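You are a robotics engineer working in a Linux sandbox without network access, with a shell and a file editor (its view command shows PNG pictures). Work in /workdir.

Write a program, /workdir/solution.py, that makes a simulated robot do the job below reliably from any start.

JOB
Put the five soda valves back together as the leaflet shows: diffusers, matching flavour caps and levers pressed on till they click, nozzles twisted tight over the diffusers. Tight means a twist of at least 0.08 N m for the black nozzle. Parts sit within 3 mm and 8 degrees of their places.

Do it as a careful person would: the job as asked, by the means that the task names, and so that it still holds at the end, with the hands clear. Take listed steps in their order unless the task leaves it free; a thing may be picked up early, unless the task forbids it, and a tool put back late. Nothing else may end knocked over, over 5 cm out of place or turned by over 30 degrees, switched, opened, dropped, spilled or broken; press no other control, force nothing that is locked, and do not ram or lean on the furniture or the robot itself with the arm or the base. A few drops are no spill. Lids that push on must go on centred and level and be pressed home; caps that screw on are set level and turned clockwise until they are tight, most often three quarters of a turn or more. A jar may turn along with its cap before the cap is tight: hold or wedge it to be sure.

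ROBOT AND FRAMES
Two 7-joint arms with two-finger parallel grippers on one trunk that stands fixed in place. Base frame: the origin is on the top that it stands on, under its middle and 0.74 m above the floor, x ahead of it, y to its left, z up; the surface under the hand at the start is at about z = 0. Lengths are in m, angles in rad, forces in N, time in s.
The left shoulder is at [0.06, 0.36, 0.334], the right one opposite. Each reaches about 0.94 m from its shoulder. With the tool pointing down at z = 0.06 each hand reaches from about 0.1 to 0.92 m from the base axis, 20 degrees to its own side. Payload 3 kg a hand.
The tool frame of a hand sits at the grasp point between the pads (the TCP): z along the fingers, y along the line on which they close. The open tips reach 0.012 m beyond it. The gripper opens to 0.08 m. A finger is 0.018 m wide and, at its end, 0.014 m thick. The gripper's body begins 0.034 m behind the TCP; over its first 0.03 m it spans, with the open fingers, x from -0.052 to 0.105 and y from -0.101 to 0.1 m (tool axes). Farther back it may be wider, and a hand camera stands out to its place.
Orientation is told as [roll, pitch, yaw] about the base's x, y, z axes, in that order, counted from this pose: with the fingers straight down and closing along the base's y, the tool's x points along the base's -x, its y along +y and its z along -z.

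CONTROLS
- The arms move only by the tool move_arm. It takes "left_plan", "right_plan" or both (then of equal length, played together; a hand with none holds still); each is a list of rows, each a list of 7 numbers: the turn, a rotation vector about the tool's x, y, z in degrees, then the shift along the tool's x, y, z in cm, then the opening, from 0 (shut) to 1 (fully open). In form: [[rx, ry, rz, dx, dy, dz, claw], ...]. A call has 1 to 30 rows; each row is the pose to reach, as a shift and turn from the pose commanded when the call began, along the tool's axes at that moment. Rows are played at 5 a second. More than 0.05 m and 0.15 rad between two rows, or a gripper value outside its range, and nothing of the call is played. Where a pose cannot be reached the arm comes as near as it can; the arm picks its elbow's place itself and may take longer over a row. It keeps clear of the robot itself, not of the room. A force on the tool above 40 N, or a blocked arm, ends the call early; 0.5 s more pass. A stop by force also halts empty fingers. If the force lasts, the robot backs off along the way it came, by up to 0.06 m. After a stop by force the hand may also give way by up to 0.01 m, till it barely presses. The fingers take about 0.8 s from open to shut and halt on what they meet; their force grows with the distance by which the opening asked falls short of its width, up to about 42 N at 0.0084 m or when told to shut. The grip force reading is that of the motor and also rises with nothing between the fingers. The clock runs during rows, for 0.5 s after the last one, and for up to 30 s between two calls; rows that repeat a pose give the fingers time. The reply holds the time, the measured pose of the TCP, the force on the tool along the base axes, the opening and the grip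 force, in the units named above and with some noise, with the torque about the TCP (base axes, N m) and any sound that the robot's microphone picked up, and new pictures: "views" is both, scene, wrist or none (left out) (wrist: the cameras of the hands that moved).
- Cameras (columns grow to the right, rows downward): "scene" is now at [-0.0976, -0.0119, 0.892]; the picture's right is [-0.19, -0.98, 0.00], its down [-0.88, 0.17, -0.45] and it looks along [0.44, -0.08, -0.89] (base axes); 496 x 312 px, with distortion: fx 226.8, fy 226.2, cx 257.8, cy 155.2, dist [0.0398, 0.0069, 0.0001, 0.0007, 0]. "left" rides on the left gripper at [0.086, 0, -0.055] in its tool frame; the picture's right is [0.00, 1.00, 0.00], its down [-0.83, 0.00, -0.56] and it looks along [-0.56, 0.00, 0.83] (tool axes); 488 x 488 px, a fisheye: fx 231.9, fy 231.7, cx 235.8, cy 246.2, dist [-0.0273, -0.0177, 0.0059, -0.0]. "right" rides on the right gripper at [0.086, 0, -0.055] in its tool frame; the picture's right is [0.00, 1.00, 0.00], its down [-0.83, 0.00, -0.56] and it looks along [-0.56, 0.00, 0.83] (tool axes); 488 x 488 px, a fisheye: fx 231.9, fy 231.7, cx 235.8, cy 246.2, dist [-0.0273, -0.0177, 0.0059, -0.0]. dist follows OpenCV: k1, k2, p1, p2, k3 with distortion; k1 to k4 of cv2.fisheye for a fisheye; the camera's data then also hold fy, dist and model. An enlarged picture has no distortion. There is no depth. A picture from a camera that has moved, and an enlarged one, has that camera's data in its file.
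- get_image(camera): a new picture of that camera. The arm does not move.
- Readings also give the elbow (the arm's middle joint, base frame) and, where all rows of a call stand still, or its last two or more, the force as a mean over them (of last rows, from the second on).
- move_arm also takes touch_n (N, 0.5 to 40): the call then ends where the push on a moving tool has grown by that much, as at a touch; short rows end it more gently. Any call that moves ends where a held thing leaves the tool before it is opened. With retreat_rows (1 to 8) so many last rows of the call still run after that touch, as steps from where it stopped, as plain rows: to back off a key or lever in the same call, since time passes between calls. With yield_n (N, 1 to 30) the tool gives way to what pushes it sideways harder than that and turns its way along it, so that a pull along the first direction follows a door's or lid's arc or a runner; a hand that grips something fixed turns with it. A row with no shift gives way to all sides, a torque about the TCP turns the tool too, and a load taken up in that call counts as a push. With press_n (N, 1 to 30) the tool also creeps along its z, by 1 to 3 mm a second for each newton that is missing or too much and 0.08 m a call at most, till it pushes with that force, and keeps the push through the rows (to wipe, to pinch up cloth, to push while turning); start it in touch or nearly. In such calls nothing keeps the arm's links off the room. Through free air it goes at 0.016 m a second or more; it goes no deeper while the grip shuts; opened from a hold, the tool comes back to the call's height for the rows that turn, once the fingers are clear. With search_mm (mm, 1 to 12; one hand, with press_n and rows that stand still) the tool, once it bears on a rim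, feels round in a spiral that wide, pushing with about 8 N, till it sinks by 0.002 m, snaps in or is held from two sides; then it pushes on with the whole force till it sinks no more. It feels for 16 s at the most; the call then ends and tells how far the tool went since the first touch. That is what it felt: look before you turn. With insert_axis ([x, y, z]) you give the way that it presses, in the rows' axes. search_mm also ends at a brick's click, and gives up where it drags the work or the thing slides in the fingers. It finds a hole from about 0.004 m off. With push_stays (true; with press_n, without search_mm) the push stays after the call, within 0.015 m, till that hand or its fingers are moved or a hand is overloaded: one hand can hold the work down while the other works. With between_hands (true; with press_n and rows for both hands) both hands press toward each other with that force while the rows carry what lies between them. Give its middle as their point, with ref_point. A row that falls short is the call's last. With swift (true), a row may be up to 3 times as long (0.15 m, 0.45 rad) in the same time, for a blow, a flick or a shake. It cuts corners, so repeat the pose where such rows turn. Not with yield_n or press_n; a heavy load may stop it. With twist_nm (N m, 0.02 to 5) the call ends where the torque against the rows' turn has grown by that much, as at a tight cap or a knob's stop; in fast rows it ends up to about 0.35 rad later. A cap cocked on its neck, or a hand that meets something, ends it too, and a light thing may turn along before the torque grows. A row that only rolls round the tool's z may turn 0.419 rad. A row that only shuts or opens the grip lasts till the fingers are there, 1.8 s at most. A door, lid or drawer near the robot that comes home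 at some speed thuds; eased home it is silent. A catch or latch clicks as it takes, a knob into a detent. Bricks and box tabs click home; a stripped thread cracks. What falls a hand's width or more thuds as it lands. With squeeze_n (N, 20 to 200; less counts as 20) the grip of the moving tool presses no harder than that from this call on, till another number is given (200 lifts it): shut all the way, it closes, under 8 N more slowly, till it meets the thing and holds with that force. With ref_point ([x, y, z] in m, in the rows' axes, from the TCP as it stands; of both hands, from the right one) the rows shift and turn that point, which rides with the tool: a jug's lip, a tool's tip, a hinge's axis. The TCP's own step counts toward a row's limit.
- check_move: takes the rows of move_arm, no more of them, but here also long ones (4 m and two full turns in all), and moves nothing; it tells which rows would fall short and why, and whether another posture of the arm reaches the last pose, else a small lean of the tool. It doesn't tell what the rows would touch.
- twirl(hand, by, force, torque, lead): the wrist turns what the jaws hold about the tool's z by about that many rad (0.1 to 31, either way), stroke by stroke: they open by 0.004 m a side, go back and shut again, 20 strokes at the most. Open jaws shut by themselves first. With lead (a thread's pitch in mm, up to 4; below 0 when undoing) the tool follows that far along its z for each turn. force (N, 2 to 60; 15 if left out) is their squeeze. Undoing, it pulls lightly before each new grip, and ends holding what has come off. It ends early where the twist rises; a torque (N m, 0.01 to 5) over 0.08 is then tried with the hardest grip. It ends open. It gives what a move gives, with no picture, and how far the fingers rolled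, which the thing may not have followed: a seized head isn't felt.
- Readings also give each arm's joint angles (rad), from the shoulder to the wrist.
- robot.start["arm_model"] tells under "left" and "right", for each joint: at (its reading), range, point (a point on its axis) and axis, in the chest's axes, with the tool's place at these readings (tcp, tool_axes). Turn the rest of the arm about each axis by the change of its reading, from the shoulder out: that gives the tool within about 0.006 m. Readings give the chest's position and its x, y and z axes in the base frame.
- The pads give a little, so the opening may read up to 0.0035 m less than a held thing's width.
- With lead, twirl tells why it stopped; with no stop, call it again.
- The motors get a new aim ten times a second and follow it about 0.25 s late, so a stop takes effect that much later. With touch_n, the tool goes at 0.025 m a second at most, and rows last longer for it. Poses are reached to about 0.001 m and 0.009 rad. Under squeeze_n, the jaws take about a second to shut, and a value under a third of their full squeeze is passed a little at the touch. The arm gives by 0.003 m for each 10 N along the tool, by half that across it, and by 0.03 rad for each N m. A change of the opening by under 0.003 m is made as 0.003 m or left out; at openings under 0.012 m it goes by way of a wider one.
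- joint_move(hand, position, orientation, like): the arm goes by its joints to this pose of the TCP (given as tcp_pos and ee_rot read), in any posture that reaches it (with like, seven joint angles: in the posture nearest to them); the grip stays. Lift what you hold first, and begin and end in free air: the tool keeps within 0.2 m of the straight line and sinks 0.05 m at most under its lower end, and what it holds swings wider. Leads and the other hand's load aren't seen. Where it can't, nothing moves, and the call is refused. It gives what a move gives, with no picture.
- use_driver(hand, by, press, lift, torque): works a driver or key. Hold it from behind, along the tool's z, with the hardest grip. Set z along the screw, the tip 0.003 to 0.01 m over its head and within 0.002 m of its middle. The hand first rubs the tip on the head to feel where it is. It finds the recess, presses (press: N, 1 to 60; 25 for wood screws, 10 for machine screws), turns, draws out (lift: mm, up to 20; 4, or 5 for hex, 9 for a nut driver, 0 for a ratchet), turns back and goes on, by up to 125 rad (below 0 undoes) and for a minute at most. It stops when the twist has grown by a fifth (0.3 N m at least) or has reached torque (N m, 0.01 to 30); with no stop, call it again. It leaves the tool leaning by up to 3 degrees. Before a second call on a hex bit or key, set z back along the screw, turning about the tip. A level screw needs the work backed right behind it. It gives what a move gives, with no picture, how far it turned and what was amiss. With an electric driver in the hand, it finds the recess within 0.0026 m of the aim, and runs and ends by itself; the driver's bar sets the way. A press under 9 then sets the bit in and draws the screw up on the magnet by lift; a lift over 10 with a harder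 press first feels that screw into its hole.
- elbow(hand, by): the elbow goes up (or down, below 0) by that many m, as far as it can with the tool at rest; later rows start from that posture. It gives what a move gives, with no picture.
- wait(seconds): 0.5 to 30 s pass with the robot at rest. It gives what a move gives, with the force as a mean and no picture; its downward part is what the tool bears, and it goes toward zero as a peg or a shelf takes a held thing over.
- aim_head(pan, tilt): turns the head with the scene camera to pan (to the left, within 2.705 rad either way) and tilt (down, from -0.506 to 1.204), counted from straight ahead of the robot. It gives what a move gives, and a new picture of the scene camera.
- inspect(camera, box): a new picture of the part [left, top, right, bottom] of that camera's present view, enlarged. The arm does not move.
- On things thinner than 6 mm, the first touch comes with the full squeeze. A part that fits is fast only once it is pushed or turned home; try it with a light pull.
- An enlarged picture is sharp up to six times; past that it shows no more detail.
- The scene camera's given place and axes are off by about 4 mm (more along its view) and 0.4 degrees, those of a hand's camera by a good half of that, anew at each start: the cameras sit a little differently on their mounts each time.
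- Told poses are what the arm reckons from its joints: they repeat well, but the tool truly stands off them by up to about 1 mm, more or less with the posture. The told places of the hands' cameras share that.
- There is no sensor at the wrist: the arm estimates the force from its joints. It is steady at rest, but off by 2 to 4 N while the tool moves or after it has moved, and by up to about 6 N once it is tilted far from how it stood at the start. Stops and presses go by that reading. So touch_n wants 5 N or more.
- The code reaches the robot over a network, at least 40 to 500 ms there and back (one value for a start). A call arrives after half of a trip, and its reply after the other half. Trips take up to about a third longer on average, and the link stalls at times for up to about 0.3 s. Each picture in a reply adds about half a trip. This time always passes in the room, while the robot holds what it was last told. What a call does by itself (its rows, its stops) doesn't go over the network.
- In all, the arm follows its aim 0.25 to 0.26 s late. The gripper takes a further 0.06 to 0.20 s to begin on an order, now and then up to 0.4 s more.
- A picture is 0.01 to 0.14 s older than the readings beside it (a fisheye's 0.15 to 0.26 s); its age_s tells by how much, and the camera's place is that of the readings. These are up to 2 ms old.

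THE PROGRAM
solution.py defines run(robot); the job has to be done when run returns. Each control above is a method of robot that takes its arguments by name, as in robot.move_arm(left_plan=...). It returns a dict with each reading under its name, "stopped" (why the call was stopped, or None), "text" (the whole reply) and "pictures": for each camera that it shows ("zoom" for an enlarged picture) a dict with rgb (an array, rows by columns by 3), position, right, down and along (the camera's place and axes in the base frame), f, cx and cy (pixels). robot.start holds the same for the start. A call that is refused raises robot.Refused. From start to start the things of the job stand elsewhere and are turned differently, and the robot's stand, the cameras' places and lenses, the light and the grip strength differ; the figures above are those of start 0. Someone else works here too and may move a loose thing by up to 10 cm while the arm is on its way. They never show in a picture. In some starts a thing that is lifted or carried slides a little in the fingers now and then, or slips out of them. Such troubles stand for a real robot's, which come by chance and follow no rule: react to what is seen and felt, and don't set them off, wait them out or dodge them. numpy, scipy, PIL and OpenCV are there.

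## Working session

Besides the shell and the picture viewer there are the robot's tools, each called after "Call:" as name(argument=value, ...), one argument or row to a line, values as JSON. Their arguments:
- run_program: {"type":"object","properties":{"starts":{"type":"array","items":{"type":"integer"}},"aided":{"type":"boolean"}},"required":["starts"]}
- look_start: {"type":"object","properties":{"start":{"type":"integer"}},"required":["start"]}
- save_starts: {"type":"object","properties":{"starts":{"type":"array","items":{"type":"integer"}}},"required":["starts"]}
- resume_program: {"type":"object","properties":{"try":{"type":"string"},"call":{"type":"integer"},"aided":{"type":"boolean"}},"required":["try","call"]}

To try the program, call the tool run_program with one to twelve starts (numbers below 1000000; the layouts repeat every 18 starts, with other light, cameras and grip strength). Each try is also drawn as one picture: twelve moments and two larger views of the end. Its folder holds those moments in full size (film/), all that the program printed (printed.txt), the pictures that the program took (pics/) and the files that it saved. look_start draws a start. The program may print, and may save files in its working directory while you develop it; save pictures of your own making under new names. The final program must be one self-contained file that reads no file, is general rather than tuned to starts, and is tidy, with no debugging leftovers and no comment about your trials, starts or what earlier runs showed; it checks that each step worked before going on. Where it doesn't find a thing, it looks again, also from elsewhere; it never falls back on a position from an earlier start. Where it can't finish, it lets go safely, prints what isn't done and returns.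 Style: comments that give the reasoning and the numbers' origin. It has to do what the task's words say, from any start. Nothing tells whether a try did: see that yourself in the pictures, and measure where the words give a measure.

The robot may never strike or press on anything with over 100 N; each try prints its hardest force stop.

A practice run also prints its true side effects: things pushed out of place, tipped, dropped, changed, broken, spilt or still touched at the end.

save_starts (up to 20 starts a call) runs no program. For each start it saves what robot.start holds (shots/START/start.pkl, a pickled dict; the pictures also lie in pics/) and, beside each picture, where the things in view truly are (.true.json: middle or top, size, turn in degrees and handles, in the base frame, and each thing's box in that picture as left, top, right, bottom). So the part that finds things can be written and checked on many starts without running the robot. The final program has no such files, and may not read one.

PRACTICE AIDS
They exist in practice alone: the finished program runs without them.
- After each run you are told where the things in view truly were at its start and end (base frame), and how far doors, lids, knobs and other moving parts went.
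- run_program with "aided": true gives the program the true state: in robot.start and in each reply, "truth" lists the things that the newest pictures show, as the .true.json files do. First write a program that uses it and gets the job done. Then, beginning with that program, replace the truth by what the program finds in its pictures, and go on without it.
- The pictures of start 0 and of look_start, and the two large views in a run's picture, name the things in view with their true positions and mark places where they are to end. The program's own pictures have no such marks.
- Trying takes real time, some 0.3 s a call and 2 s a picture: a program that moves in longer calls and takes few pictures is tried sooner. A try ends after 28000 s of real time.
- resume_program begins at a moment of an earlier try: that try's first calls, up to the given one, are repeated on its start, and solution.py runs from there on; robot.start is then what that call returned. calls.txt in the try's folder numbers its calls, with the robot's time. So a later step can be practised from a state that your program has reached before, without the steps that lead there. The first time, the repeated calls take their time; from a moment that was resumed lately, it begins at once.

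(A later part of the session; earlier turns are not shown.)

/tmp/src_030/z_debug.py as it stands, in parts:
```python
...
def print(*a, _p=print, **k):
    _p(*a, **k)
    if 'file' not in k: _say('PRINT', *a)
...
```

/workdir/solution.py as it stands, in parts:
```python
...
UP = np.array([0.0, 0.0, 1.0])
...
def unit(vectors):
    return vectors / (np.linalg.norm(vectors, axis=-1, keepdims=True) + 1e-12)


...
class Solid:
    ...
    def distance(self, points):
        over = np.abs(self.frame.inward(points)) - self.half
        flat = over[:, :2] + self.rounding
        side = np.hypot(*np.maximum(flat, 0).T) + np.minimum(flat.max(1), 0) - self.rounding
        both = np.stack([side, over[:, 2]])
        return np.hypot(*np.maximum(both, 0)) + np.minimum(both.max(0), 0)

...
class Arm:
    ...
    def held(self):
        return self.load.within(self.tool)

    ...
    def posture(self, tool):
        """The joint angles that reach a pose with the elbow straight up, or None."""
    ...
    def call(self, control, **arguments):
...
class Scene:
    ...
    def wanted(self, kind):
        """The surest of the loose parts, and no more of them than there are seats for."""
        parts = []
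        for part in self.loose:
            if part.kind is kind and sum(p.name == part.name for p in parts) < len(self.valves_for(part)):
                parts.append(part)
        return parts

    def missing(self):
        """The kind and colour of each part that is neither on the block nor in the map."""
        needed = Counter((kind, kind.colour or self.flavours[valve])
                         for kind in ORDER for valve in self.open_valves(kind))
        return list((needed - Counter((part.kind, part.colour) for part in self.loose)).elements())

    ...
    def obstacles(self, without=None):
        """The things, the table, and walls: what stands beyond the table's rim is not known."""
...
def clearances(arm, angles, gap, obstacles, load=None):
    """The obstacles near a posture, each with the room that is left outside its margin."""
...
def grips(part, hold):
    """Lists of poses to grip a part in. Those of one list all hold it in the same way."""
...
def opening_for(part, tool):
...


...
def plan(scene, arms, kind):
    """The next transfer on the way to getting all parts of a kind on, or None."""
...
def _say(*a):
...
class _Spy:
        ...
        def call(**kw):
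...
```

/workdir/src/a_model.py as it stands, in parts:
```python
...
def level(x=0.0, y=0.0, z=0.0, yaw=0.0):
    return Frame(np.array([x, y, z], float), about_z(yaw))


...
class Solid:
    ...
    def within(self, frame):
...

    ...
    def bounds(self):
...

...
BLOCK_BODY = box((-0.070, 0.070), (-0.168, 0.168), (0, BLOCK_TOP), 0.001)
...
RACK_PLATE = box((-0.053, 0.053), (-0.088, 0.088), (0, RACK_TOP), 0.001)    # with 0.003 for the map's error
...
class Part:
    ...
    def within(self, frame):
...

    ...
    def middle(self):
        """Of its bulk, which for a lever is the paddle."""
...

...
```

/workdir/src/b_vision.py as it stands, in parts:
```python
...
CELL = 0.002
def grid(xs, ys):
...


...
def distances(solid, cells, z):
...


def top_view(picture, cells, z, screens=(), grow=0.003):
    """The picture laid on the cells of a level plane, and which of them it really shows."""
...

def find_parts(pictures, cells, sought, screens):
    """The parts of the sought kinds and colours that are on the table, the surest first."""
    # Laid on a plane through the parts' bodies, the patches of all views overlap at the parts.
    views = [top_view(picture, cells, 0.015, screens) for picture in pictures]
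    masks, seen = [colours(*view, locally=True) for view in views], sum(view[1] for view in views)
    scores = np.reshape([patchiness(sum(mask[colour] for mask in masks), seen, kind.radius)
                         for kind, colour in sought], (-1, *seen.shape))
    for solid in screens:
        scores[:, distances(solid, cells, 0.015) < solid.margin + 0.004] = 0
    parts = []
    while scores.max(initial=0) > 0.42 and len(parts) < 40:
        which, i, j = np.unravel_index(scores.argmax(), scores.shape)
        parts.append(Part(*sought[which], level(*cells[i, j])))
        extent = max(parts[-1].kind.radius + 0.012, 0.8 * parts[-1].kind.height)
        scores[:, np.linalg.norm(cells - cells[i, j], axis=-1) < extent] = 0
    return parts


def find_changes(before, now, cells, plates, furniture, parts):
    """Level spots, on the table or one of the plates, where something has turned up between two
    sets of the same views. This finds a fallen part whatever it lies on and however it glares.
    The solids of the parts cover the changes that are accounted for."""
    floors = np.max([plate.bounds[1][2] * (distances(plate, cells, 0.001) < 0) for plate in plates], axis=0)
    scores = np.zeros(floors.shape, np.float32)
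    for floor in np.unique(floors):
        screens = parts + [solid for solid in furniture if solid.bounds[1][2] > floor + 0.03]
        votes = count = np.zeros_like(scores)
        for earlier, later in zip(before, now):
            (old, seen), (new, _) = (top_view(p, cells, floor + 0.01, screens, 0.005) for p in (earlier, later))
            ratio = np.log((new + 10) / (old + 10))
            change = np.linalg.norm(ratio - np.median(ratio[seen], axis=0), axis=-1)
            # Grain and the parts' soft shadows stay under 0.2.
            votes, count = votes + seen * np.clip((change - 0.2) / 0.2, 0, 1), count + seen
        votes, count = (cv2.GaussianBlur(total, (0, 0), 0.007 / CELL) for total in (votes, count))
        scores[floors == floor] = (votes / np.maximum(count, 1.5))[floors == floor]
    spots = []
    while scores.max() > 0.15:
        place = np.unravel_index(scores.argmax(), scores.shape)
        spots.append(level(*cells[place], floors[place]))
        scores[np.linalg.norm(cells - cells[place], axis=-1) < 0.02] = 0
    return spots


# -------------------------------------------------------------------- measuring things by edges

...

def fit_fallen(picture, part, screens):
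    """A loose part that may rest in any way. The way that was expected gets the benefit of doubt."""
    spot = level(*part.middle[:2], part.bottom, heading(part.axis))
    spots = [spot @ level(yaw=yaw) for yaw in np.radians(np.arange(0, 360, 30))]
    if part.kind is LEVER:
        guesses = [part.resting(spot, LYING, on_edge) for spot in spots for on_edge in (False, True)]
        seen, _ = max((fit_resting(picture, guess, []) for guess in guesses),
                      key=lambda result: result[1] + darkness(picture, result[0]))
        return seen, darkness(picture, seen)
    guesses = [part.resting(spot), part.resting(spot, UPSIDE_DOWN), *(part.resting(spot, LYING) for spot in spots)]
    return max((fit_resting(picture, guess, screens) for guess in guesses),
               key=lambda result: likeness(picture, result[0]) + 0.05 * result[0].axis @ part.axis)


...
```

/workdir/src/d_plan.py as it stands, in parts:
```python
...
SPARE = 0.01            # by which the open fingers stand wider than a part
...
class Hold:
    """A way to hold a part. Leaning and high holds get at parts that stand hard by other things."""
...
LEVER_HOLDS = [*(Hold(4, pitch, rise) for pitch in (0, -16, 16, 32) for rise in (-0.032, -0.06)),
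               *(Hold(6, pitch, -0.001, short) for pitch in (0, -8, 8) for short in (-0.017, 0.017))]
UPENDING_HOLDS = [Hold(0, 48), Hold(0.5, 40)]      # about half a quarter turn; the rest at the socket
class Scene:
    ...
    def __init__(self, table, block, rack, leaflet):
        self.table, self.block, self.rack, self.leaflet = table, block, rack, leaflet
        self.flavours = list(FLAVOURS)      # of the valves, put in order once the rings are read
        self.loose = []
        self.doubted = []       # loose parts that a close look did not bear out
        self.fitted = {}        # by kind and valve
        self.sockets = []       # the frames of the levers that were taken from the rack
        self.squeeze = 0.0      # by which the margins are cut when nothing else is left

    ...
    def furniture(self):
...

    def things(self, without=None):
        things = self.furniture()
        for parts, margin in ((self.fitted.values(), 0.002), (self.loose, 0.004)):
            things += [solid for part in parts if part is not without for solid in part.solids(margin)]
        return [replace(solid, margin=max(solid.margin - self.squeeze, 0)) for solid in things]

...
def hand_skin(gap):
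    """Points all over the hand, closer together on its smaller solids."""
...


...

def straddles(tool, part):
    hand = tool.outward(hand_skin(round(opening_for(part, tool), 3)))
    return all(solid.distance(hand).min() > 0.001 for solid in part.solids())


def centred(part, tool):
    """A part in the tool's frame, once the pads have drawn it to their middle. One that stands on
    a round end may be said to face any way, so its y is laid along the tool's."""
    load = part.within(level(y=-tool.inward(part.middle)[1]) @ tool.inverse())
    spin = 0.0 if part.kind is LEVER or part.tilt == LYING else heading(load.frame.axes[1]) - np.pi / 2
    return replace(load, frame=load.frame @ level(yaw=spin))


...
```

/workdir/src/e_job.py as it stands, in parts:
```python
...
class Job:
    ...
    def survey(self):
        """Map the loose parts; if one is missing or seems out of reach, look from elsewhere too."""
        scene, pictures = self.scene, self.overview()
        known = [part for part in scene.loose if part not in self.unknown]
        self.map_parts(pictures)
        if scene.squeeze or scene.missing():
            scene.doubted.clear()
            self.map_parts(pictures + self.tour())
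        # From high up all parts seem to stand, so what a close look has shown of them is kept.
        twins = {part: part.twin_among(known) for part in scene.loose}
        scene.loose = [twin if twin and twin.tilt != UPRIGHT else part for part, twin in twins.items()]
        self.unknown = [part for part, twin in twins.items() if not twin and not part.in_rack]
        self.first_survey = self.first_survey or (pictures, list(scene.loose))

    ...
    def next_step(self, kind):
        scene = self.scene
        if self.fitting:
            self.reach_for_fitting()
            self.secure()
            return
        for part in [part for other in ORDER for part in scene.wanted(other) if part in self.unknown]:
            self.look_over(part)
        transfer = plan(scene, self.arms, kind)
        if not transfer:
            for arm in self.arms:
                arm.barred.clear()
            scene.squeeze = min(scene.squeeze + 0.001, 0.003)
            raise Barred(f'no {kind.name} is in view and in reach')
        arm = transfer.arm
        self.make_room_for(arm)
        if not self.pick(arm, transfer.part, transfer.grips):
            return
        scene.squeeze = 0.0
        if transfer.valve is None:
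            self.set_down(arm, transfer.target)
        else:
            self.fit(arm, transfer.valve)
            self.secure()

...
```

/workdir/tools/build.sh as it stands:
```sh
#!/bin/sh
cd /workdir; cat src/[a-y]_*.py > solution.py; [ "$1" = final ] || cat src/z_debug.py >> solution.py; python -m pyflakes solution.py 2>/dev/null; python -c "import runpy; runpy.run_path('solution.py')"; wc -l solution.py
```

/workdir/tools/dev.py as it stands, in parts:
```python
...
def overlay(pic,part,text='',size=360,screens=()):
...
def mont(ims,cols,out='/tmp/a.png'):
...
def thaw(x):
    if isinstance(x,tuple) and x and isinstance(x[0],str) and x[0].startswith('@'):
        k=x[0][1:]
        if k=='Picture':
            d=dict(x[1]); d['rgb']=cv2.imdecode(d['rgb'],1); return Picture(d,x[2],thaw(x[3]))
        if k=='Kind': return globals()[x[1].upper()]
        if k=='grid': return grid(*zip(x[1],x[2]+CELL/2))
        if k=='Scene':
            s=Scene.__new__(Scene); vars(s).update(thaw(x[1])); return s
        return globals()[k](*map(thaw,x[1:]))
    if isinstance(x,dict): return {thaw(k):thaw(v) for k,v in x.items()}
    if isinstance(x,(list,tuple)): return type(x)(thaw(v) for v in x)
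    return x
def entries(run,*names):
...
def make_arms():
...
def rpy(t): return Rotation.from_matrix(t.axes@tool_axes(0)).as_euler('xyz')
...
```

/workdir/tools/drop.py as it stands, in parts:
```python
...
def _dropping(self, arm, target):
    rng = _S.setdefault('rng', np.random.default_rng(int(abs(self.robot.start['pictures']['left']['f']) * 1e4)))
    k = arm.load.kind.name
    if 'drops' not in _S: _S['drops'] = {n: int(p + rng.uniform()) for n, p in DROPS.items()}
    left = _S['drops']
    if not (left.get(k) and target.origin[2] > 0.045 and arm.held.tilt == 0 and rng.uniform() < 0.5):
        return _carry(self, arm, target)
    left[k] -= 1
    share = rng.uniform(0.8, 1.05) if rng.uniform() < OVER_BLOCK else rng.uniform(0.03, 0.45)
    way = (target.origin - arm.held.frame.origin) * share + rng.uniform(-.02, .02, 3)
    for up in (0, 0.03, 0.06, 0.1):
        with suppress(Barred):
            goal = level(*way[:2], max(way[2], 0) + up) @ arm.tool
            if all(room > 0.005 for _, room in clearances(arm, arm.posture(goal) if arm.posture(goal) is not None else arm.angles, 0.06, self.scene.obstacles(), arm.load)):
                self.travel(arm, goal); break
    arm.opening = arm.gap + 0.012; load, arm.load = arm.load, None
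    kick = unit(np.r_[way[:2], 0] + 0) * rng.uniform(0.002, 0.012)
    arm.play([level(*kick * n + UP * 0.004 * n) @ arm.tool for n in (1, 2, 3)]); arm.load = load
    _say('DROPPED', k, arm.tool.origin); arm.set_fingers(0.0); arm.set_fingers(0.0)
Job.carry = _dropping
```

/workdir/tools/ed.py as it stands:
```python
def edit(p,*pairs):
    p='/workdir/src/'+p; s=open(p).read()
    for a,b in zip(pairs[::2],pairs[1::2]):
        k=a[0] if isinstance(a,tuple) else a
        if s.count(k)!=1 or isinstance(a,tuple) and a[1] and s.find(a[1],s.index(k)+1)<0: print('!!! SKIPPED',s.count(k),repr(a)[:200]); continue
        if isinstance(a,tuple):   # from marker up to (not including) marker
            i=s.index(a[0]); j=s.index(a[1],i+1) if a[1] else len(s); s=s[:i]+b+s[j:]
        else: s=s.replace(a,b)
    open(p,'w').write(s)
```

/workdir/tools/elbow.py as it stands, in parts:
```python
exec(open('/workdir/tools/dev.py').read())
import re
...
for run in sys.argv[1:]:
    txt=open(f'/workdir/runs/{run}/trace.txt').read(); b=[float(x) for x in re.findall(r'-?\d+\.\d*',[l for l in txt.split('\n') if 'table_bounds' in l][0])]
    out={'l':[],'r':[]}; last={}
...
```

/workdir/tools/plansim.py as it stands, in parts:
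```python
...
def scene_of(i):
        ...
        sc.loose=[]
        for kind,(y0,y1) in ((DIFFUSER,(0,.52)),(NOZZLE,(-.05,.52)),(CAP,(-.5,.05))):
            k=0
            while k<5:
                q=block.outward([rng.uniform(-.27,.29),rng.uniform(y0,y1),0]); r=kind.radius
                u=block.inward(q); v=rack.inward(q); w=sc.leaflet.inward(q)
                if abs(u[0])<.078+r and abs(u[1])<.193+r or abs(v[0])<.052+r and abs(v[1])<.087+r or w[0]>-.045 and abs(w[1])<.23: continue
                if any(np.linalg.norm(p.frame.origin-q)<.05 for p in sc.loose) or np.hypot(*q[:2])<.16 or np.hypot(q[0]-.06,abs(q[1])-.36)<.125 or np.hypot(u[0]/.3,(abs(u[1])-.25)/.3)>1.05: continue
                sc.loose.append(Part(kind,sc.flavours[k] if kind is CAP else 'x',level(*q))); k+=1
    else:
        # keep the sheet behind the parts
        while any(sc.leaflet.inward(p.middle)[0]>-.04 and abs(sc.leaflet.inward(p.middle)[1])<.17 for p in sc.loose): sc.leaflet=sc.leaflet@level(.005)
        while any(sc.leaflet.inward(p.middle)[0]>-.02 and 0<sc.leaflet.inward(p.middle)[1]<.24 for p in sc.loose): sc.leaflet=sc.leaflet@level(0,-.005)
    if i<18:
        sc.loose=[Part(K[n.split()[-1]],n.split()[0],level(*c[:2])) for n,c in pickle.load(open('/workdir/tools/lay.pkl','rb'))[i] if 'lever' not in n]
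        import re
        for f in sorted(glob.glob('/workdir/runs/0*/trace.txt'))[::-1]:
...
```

```bash
cd /workdir; cat > tools/chg.py <<'E'
exec(open('/workdir/tools/dev.py').read())
import re
s=open('/workdir/src/b_vision.py').read(); s=s[s.index('def find_changes'):s.index('# -------------------------------------------------------------------- meas')]
exec(s.replace('spots.append(level(*cells[place], floors[place]))','spots.append((*cells[place], floors[place], scores[place]))'))
for run in sys.argv[1:]:
    txt=open(f'/workdir/runs/{run}/trace.txt').read()
    E=list(entries(run,'find_parts','plan','fit_fallen')); p0=next(e for e in E if e[0]=='plan')
    first=[e for e in E if e[0]=='find_parts' and e[1]<=p0[1] and e[1]>30][0]
    for n in map(int,re.findall(r'\[(\d+) \d+s\] PRINT.*slipped out',txt)):
        sc=[e for e in E if e[0]=='plan' and e[1]<n][-1][2][0]; now=next((e for e in E if e[0]=='find_parts' and e[1]>n),None)
        if not now: continue
        ff=next((e[3][0] for e in E if e[0]=='fit_fallen' and n<e[1]<n+60),None)
        solids=[s for p in (*p0[2][0].loose,*sc.loose,*sc.fitted.values()) for s in p.solids()]
        sp=find_changes(first[2][0][:4],now[2][0],grid(*zip(*sc.table)),[BLOCK_BODY.within(sc.block),RACK_PLATE.within(sc.rack)],sc.furniture(),solids)
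        print(run,n,ff and (ff.name,ff.middle[:2].round(3).tolist()),len(sp),*[np.round(x,3).tolist() for x in sp[:3]],flush=True)
E
python tools/chg.py 028_start34 $(ls runs | grep -E '^0(29|30)') 2>&1 | sed 's/_start/_/; s/, / /g'
```

```text
028_34 634 None 78 [0.36 -0.28 0.0 0.97] [0.38 -0.272 0.0 0.81] [0.4 -0.264 0.0 0.739]
029_39 104 ('white diffuser' [0.075 0.072]) 5 [0.078 0.072 0.0 0.628] [0.094 0.06 0.0 0.335] [0.076 0.092 0.0 0.185]
029_39 576 ('orange cap' [0.339 0.06]) 35 [0.346 0.056 0.05 0.993] [0.352 0.076 0.05 0.767] [0.33 0.068 0.05 0.733]
029_39 828 ('black lever' [0.316 -0.351]) 53 [0.318 -0.352 0.0 0.984] [0.326 -0.372 0.0 0.894] [0.334 -0.394 0.0 0.846]
029_39 895 ('black lever' [0.299 -0.381]) 47 [0.3 -0.378 0.0 0.98] [0.312 -0.362 0.0 0.896] [0.324 -0.346 0.0 0.79]
029_44 103 ('white diffuser' [0.321 0.251]) 1 [0.322 0.25 0.0 0.637]
029_44 579 ('brown cap' [0.339 0.129]) 21 [0.344 0.126 0.05 0.958] [0.328 0.138 0.05 0.495] [0.188 0.156 0.0 0.391]
029_44 837 ('black lever' [0.366 -0.379]) 38 [0.364 -0.38 0.0 0.984] [0.364 -0.4 0.0 0.913] [0.366 -0.42 0.0 0.848]
029_44 872 ('black lever' [0.583 0.143]) 51 [0.378 -0.296 0.0 0.954] [0.368 -0.314 0.0 0.829] [0.384 -0.276 0.0 0.771]
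029_45 104 ('white diffuser' [0.366 0.257]) 2 [0.362 0.252 0.0 0.562] [0.362 0.232 0.0 0.158]
029_45 555 ('red cap' [0.338 -0.143]) 26 [0.346 -0.148 0.05 0.983] [0.33 -0.136 0.05 0.735] [0.35 -0.128 0.05 0.538]
029_45 781 ('black lever' [0.322 -0.371]) 79 [0.322 -0.374 0.0 0.983] [0.324 -0.394 0.0 0.902] [0.326 -0.414 0.0 0.846]
029_46 94 ('white diffuser' [0.312 0.383]) 23 [0.314 0.382 0.0 0.596] [0.286 0.71 0.0 0.301] [0.152 0.71 0.0 0.299]
029_46 302 ('white diffuser' [0.211 0.071]) 3 [0.214 0.072 0.0 0.516] [0.312 0.434 0.0 0.403] [0.248 0.214 0.0 0.15]
029_46 573 ('red cap' [0.339 -0.042]) 23 [0.348 -0.046 0.05 0.995] [0.332 -0.034 0.05 0.748] [0.36 0.484 0.0 0.678]
029_46 817 ('black lever' [0.332 -0.214]) 43 [0.334 -0.218 0.0 0.988] [0.34 -0.238 0.0 0.84] [0.348 -0.258 0.0 0.764]
029_46 892 ('black lever' [0.603 -0.144]) 42 [0.364 -0.186 0.0 0.919] [0.37 -0.166 0.0 0.705] [0.36 0.484 0.0 0.663]
029_47 94 None 4 [0.156 0.422 0.0 0.589] [0.168 0.406 0.0 0.262] [0.144 0.438 0.0 0.252]
029_49 94 ('white diffuser' [0.456 0.446]) 5 [0.458 0.436 0.0 0.725] [0.46 0.51 0.0 0.396] [0.456 0.456 0.0 0.364]
029_49 476 ('black nozzle' [0.164 0.627]) 64 [0.388 -0.076 0.05 0.959] [0.24 0.478 0.0 0.957] [0.39 0.062 0.05 0.933]
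029_49 605 ('red cap' [0.33 -0.055]) 60 [0.342 -0.06 0.05 0.985] [0.388 -0.076 0.05 0.96] [0.24 0.478 0.0 0.95]
029_49 974 ('black lever' [0.352 -0.286]) 102 [0.388 -0.076 0.05 0.972] [0.354 -0.294 0.0 0.957] [0.24 0.478 0.0 0.952]
029_49 1011 ('black lever' [0.351 -0.286]) 113 [0.37 -0.246 0.0 0.994] [0.388 -0.076 0.05 0.97] [0.24 0.478 0.0 0.951]
030_50 573 ('red cap' [0.253 -0.482]) 42 [0.282 -0.166 0.05 0.615] [0.254 -0.48 0.0 0.594] [0.282 -0.098 0.05 0.522]
030_50 898 ('black lever' [0.336 -0.58]) 68 [0.282 -0.302 0.05 0.763] [0.338 -0.576 0.0 0.662] [0.282 -0.168 0.05 0.636]
030_51 560 ('brown cap' [0.317 0.062]) 38 [0.322 0.062 0.05 0.954] [0.342 0.056 0.05 0.677] [0.16 0.152 0.0 0.614]
030_51 761 ('black lever' [0.4 -0.392]) 72 [0.402 -0.394 0.0 0.992] [0.422 -0.392 0.006 0.863] [0.386 -0.382 0.0 0.729]
030_52 580 ('orange cap' [0.333 0.009]) 21 [0.342 0.01 0.05 0.992] [0.33 -0.006 0.05 0.823] [0.332 -0.034 0.05 0.7]
030_52 865 ('black lever' [0.577 -0.246]) 46 [0.574 -0.25 0.0 0.96] [0.568 -0.23 0.0 0.849] [0.568 -0.21 0.0 0.639]
030_52 901 ('black lever' [0.464 -0.536]) 37 [0.464 -0.536 0.0 0.653] [0.332 -0.036 0.05 0.589] [0.47 -0.556 0.0 0.578]
030_53 487 ('orange cap' [0.429 0.099]) 17 [0.43 0.102 0.0 0.922] [0.382 0.314 0.0 0.714] [0.43 0.082 0.0 0.345]
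030_53 554 ('green cap' [0.259 -0.081]) 17 [0.26 -0.082 0.05 0.883] [0.382 0.314 0.0 0.703] [0.26 -0.062 0.05 0.325]
030_54 206 ('white diffuser' [0.279 -0.075]) 15 [0.248 -0.038 0.0 0.999] [0.248 -0.018 0.0 0.98] [0.244 -0.058 0.0 0.92]
030_54 267 ('black nozzle' [0.661 0.503]) 9 [0.66 0.498 0.0 0.97] [0.676 0.51 0.0 0.862] [0.644 0.51 0.0 0.861]
030_55 506 ('brown cap' [0.317 -0.028]) 37 [0.32 -0.028 0.05 0.941] [0.34 -0.032 0.05 0.692] [0.33 -0.272 0.05 0.649]
030_55 734 ('black lever' [0.337 -0.438]) 59 [0.332 -0.272 0.05 0.646] [0.332 -0.204 0.05 0.621] [0.264 -0.18 0.0 0.603]
030_56 504 None 24 [0.294 0.242 0.05 0.917] [0.314 0.22 0.05 0.856] [0.294 0.222 0.05 0.65]
030_57 528 ('red cap' [0.301 -0.183]) 14 [0.3 -0.19 0.05 0.753] [0.23 0.364 0.0 0.497] [0.33 0.1 0.05 0.364]
030_57 748 ('black lever' [0.406 -0.47]) 38 [0.406 -0.468 0.0 0.658] [0.426 -0.474 0.0 0.589] [0.446 -0.478 0.0 0.549]
```

```bash
cd /workdir; cat > /tmp/cache_chg.py <<'E'
exec(open('/workdir/tools/dev.py').read())
import re
C=[]
for run in sys.argv[1:]:
    txt=open(f'/workdir/runs/{run}/trace.txt').read()
    E=list(entries(run,'find_parts','plan','fit_fallen')); p0=next(e for e in E if e[0]=='plan')
    first=[e for e in E if e[0]=='find_parts' and e[1]<=p0[1] and e[1]>30][0]
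    for n,name in re.findall(r'\[(\d+) \d+s\] PRINT.*the (\w+ \w+) slipped out',txt):
        n=int(n); sc=[e for e in E if e[0]=='plan' and e[1]<n][-1][2][0]; now=next((e for e in E if e[0]=='find_parts' and e[1]>n),None)
        if not now: continue
        ff=next((e[3][0].middle for e in E if e[0]=='fit_fallen' and n<e[1]<n+60 and e[3][0].name==name),None)
        ff={('028_start34',634):(.36,-.28),('029_start44',872):(.378,-.296),('029_start46',892):(.364,-.186),('029_start47',94):(.148,.43),('030_start56',504):(.288,.233),('029_start49',1011):(.37,-.246),('030_start54',267):(.663,.511)}.get((run,n),ff)
        solids=[s for p in (*p0[2][0].loose,*sc.loose,*sc.fitted.values()) for s in p.solids()]
        for p in (*first[2][0][:4],*now[2][0]): p.__dict__.pop('rgb',None)
        C.append((run[1:3]+'_'+run[9:]+'@'+str(n),name,np.array(ff[:2]),(first[2][0][:4],now[2][0],sc.table,[BLOCK_BODY.within(sc.block),RACK_PLATE.within(sc.rack)],sc.furniture(),solids)))
pickle.dump(C,open('/tmp/chg.pkl','wb'))
E
python /tmp/cache_chg.py 028_start34 $(ls runs | grep -E '^0(29|30)'); cat > /tmp/t3.py <<'E'
exec(open('/workdir/tools/dev.py').read())
C=pickle.load(open('/tmp/chg.pkl','rb')); ims=[]
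for tag,name,true,(b,n,table,pl,fu,so) in C:
    c={'29_49@476':(.37,0,.06),'30_50@573':(.3,-.17,.06),'30_55@734':(.34,-.36,.01),'30_56@504':(.3,.2,.06)}.get(tag)
    if c:
        cells=grid((c[0]-.08,c[0]+.08),(c[1]-.14,c[1]+.14)); 
        for k in (1,3) if c[1]>-.3 else (2,3):
            (o,s),(w,_)=(top_view(p[k],cells,c[2],so,0.005) for p in (b,n)); r=np.log((w+10)/(o+10)); r=(128+128*r).clip(0,255); r[~s]=r[~s]*.3+[0,0,100]
            ims.append(cv2.resize(np.vstack([o,w,r])[...,::-1].astype(np.uint8),None,fx=2,fy=2))
mont(ims,4)
E
python /tmp/t3.py
```

```text
(no output)
```

View /tmp/a.png

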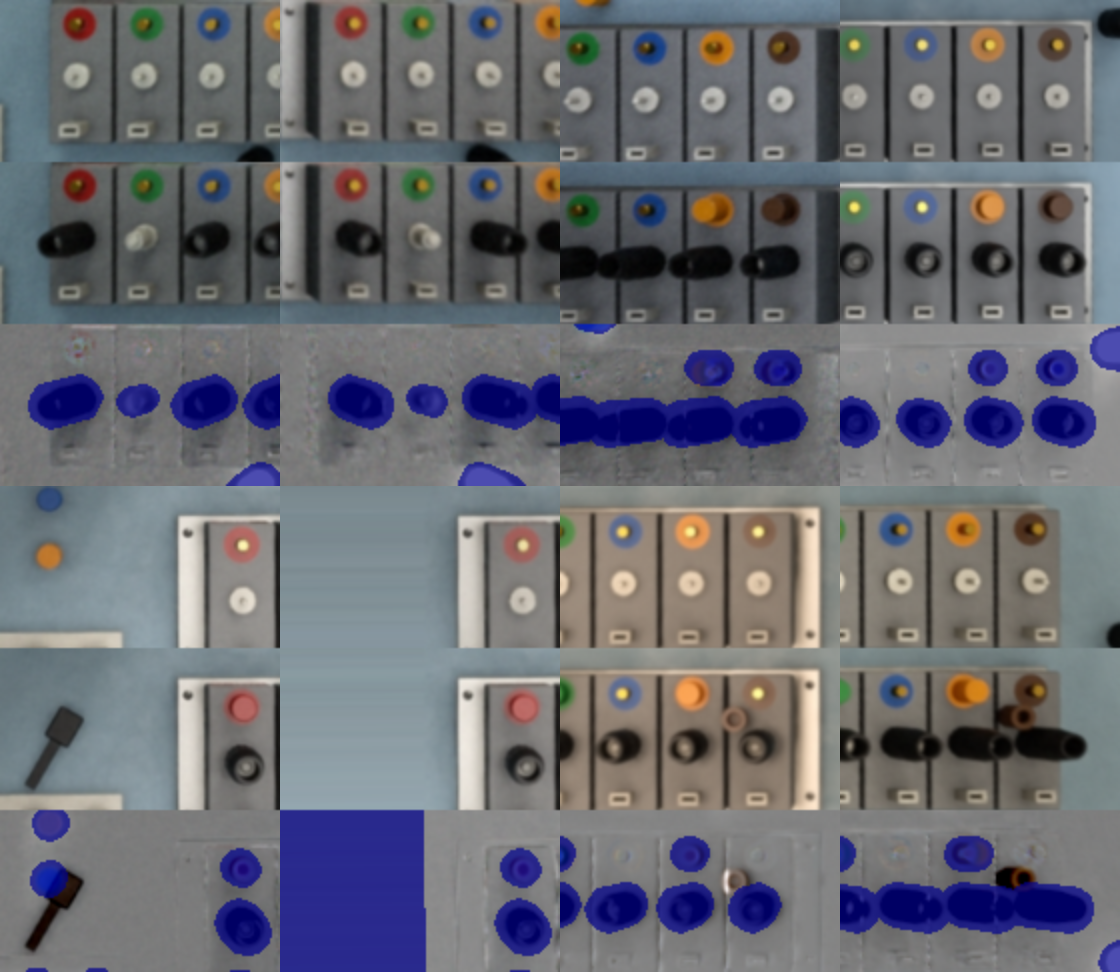

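```bash
cd /workdir; cat > /tmp/t4.py <<'E'
exec(open('/workdir/tools/dev.py').read())
C=pickle.load(open('/tmp/chg.pkl','rb'))
def views(before,now,table,plates,furniture,parts):
    cells=grid(*zip(*table)); floors = np.max([plate.bounds[1][2] * (distances(plate, cells, 0.001) < 0) for plate in plates], axis=0); V=[]
    for earlier, later in zip(before, now):
        R=np.zeros(cells.shape[:2]+(3,),np.float32); S=np.zeros(floors.shape,bool)
        for floor in np.unique(floors):
            screens = parts + [solid for solid in furniture if solid.bounds[1][2] > floor + 0.03]
            (old, seen), (new, _) = (top_view(p, cells, floor + 0.01, screens, 0.004) for p in (earlier, later))
            ratio = np.log((new + 10) / (old + 10)); ratio-=np.median(ratio[seen], axis=0); m=floors==floor; R[m]=ratio[m]; S[m]=seen[m]
        V.append((R,S))
    return cells,V
def m1(lo,hi): return lambda r,w: np.clip((np.abs(r).max(-1)-lo)/(hi-lo),0,1)
def m2(lo,hi,k): return lambda r,w: np.clip((np.maximum(-r.min(-1),k*r.max(-1)*w)-lo)/(hi-lo),0,1)
def m3(lo,hi,k): return lambda r,w: np.clip((np.abs(r.mean(-1))+k*np.ptp(r,axis=-1)-lo)/(hi-lo),0,1)
M={'a':(m1(.2,.7),.5),'b':(m1(.25,.8),1),'c':(m2(.3,.9,2),1),'d':(m3(.3,1.,1),1),'e':(m3(.4,1.1,2),1),'f':(m3(.4,1.1,2),.5),'g':(m2(.35,.8,2),.7)}
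res={k:[] for k in M}
for tag,name,true,a in C:
    cells,V=views(*a); d=np.linalg.norm(cells-true,axis=-1)
    for k,(f,c0) in M.items():
        v,c=(cv2.GaussianBlur(np.float32(x),(0,0),3.5) for x in (sum(S*f(R,'white' in name) for R,S in V),sum(S for R,S in V))); s=v/(c+c0)
        near=s*(d<.03); res[k].append((near.max()/(s*(d>.075)).max(),near.max(),d.ravel()[near.argmax()],tag+name[:1]+name.split()[1][0]))
for k,r in res.items():
    print(k,'ratio',[(round(float(x[0]),1),x[3]) for x in sorted(r)[:4]],'min',np.round(sorted(x[1] for x in r)[:3],2),'err',np.round(sorted(1000*x[2] for x in r)[-7:]))
E
python /tmp/t4.py
```

```text
a ratio [(2.4, '29_49@1011bl'), (2.5, '30_52@901bl'), (2.8, '29_49@974bl'), (2.9, '29_49@476bn')] min [0.13 0.16 0.16] err [ 9.  9. 10. 12. 12. 14. 16.]
b ratio [(2.9, '30_52@901bl'), (3.4, '29_49@1011bl'), (4.1, '29_49@974bl'), (4.3, '29_49@476bn')] min [0.07 0.08 0.09] err [ 9. 10. 12. 12. 12. 14. 19.]
c ratio [(1.9, '29_46@302wd'), (3.5, '29_46@94wd'), (3.6, '30_52@901bl'), (5.1, '29_47@94wd')] min [0.14 0.15 0.18] err [ 7.  8.  8.  9. 11. 12. 15.]
d ratio [(4.0, '30_52@901bl'), (4.4, '29_49@1011bl'), (5.7, '29_49@974bl'), (6.9, '30_55@734bl')] min [0.07 0.1  0.1 ] err [ 8.  8.  9.  9. 10. 12. 12.]
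e ratio [(5.1, '30_52@901bl'), (5.7, '29_49@1011bl'), (7.4, '29_49@974bl'), (7.5, '30_55@734bl')] min [0.16 0.17 0.19] err [ 6.  6.  6.  8.  9. 12. 12.]
f ratio [(5.1, '30_52@901bl'), (5.3, '29_49@1011bl'), (7.1, '30_53@554gc'), (7.4, '29_49@974bl')] min [0.2  0.2  0.23] err [ 6.  7.  7.  7.  8. 10. 12.]
g ratio [(2.0, '29_46@302wd'), (3.3, '30_52@901bl'), (3.4, '29_46@94wd'), (5.1, '29_49@94wd')] min [0.17 0.19 0.2 ] err [ 7.  7.  7.  9. 11. 12. 14.]
```

```bash
cd /workdir/tools && python3 - <<'E'
from ed import edit
edit('b_vision.py',
("            (old, seen), (new, _) =", "    spots = []"),
'''            (old, seen), (new, _) = (top_view(p, cells, floor + 0.01, screens, 0.004) for p in (earlier, later))
            ratio = np.log((new + 10) / (old + 10))
            ratio -= np.median(ratio[seen], axis=0)
            # Of brightness and of hue together; grain and soft shadows stay under about 0.4.
            change = np.abs(ratio.mean(-1)) + 2 * np.ptp(ratio, axis=-1)
            votes, count = votes + seen * np.interp(change, (0.4, 1.1), (0, 1)), count + seen
        votes, count = (cv2.GaussianBlur(total, (0, 0), 0.007 / CELL) for total in (votes, count))
        scores = np.where(floors == floor, votes / (count + 0.5), scores)
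''',
"scores = np.zeros(floors.shape, np.float32)", "scores = np.zeros(floors.shape)",
"while scores.max() > 0.15:", "while scores.max() > 0.1:")
E
cd ..; cat > /tmp/t3.py <<'E'
exec(open('/workdir/tools/dev.py').read())
from multiprocessing import Pool
def job(a):
    run,ns=a; ims=[]
    for e in entries(run,'fit_fallen'):
        if e[1] in ns:
            r=fit_fallen(*e[2]); ims.append(overlay(e[2][0],r[0],f'{run} {e[1]} {r[1]:.2f} {"edge" if r[0].on_edge else ""}',220))
    return ims
mont(sum(Pool(2).map(job,(('030_start52',(881,928,967,918)),('030_start50',(916,924,1050)),('030_start57',(765,858)),('030_start51',range(762,790)),('029_start44',range(872,900)),('029_start49',range(974,1000)),('029_start45',range(782,805)))),[]),6)
E
python /tmp/t3.py
```

```text
(no output)
```

View /tmp/a.png

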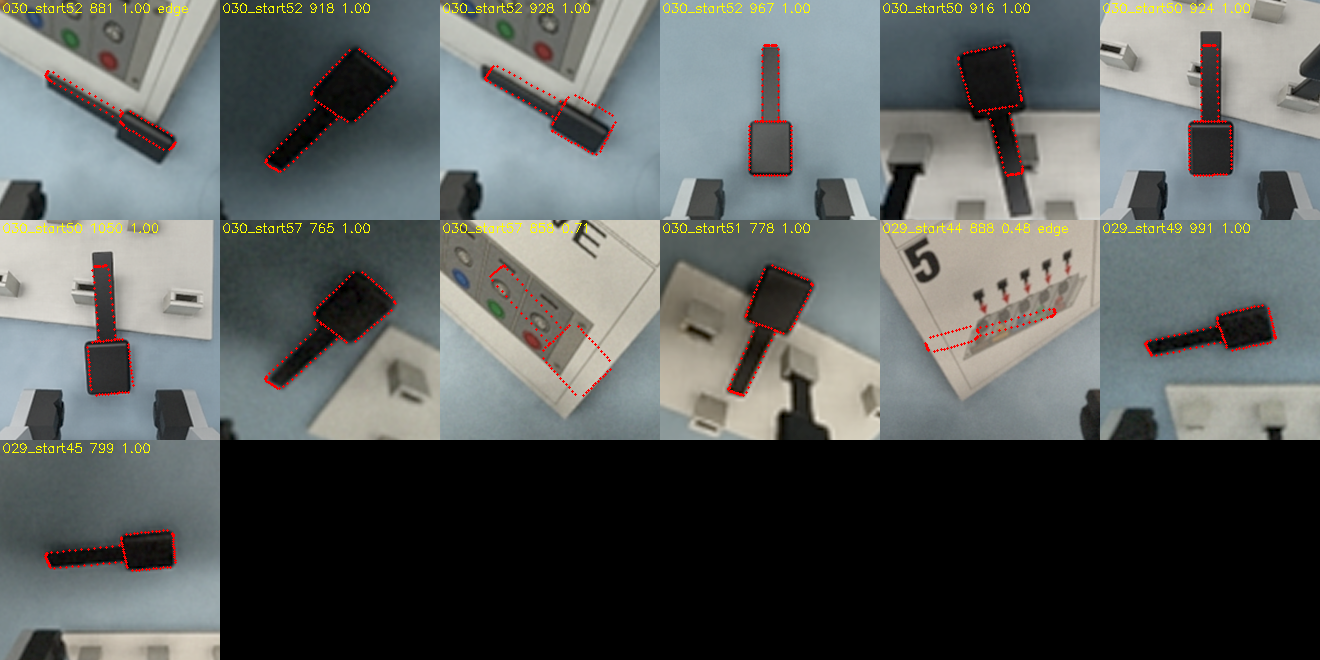

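```bash
cd /workdir; python3 - <<'E'
s=open('tools/drop.py').read()
i=s.index("    arm.opening = arm.gap + 0.012"); j=s.index("    _say('DROPPED'")
s=s[:i]+"""    rest = (target.origin - arm.held.frame.origin) * [1, 1, 0]
    load, arm.load = arm.load, None
    kick = unit(rest) * min(rng.uniform(0.0, 0.04), np.linalg.norm(rest) / 5) + UP * 0.002
    if not all(room > 0 for n in range(1, 6) if (q := arm.posture(level(*kick * n) @ arm.tool)) is not None for _, room in clearances(arm, q, 0.06, self.scene.obstacles(), load if n < 4 else None)): kick *= 0.1
    rows = arm.rows([level(*kick * n) @ arm.tool for n in range(1, 6)])
    for r in rows[arm.name + '_plan'][3:]: r[6] = min((arm.gap + 0.02) / 0.08, 1)
    arm.call(self.robot.move_arm, **rows); arm.load = load
"""+s[j:]
s=s.replace("rng.uniform(0.8, 1.05) if","rng.uniform(0.4, 0.8) if").replace("rng.uniform(0.03, 0.45)","rng.uniform(0.0, 0.35)")
open('tools/drop.py','w').write(s)
E
tools/build.sh; (echo "DROPS={'diffuser':.4,'nozzle':.4,'cap':.5,'lever':1.0}; OVER_BLOCK=0.3"; cat tools/drop.py) >> solution.py; python -c "import runpy; runpy.run_path('solution.py')"; cat > /tmp/t5.py <<'E'
exec(open('/workdir/tools/dev.py').read())
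for run,n in (('030_start53',661),('030_start57',795),('030_start50',916),('030_start52',1300)):
    e=[e for e in entries(run,'plan') if e[1]>=n][0]; sc=e[2][0]; sc.squeeze=0; arms=make_arms(); t0=time.time()
    sc.loose=[p for p in sc.loose if p in sc.wanted(p.kind)]
    t=plan(sc,arms,e[2][2]); print(run,[(p.name,p.middle.round(3),p.tilt) for p in sc.loose if p.tilt],sc.missing(),t and (t.arm.name,round(t.cost,1),t.grips[0].origin,rpy(t.grips[0]),t.target.origin,opening_for(t.part,t.grips[0])),round(time.time()-t0))
E
python /tmp/t5.py
```

```text
2037 solution.py
030_start53 [('orange cap', array([0.429, 0.099, 0.012]), 90)] [] ('left', np.float64(25.9), array([0.4271, 0.0972, 0.02  ]), array([0.    , 0.2793, 0.4623]), array([0.5315, 0.382 , 0.012 ]), np.float64(0.03887270805882728)) 6
030_start57 [('black lever', array([ 0.406, -0.47 ,  0.004]), 90)] [] ('right', np.float64(22.5), array([ 0.4632, -0.4826,  0.0178]), array([ 0.    ,  0.5585, -0.2214]), array([0.4574, 0.2723, 0.0038]), np.float64(0.021200000000000073)) 4
030_start50 [('black lever', array([ 0.336, -0.58 ,  0.004]), 90)] [] ('right', np.float64(22.1), array([ 0.3349, -0.5798,  0.0174]), array([ 0.    ,  0.4189, -2.9019]), array([0.389 , 0.144 , 0.0038]), np.float64(0.03700000000000011)) 6
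030_start52 [('black lever', array([ 0.573, -0.246,  0.014]), 90)] [] None 5
```

```bash
cd /workdir/tools && python3 - <<'E'
from ed import edit
edit('d_plan.py',
("def straddles", "def centred"),
'''def straddles(tool, part):
    """Whether the open fingers pass the part and the closing ones meet it."""
    load = centred(part, tool)
    wide, shut = (min(solid.distance(hand_skin(gap)).min() for solid in load.solids())
                  for gap in (round(load.width + SPARE, 3), 0))
    return wide > 0.001 and shut < -0.001


''',
"for pitch in (0, -8, 8) for short in (-0.017, 0.017))]",
"for pitch in (0, -8, 8) for short in (-0.017, 0.017)),\n               *(Hold(7, 0, -0.001, short, above=0.019) for short in (0, -0.008, 0.008))]",
"        self.squeeze = 0.0      # by which the margins are cut when nothing else is left",
"        self.caution = 1.0      # the share of the margins that is kept; less when nothing else is left",
"margin=max(solid.margin - self.squeeze, 0))", "margin=solid.margin * self.caution)")
edit('e_job.py', "if scene.squeeze or", "if scene.caution < 1 or",
"scene.squeeze = min(scene.squeeze + 0.001, 0.003)", "scene.caution = max(scene.caution - 0.25, 0.25)",
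"scene.squeeze = 0.0", "scene.caution = 1.0")
E
cd ..; sed -i 's/sc.squeeze=0/sc.caution=0.25 if n==1300 else 1/' /tmp/t5.py; python /tmp/t5.py; sed -i 's/s=Scene.__new__(Scene);/s=Scene.__new__(Scene); s.caution=1;/' tools/dev.py; sed -i "s/sc.flavours\[k\] if kind is CAP else 'x'/kind.colour or sc.flavours[k]/" tools/plansim.py
tools/build.sh; (echo "DROPS={'diffuser':.4,'nozzle':.4,'cap':.5,'lever':1.0}; OVER_BLOCK=0.3"; cat tools/drop.py) >> solution.py; python -c "import runpy; runpy.run_path('solution.py')"
```

```text
030_start53 [('orange cap', array([0.429, 0.099, 0.012]), 90)] [] ('left', np.float64(25.9), array([0.4271, 0.0972, 0.02  ]), array([0.    , 0.2793, 0.4623]), array([0.5315, 0.382 , 0.012 ]), np.float64(0.03887270805882728)) 7
030_start57 [('black lever', array([ 0.406, -0.47 ,  0.004]), 90)] [] ('right', np.float64(22.5), array([ 0.4632, -0.4826,  0.0178]), array([ 0.    ,  0.5585, -0.2214]), array([0.4574, 0.2723, 0.0038]), np.float64(0.021200000000000073)) 4
030_start50 [('black lever', array([ 0.336, -0.58 ,  0.004]), 90)] [] ('right', np.float64(22.1), array([ 0.3349, -0.5798,  0.0174]), array([ 0.    ,  0.4189, -2.9019]), array([0.389 , 0.144 , 0.0038]), np.float64(0.03700000000000011)) 6
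030_start52 [('black lever', array([ 0.573, -0.246,  0.014]), 90)] [] ('right', np.float64(24.2), array([ 0.5664, -0.2611,  0.0157]), array([ 0.    , -0.1396,  1.1516]), array([0.571 , 0.272 , 0.0135]), np.float64(0.01760000000000006)) 3
2041 solution.py
```

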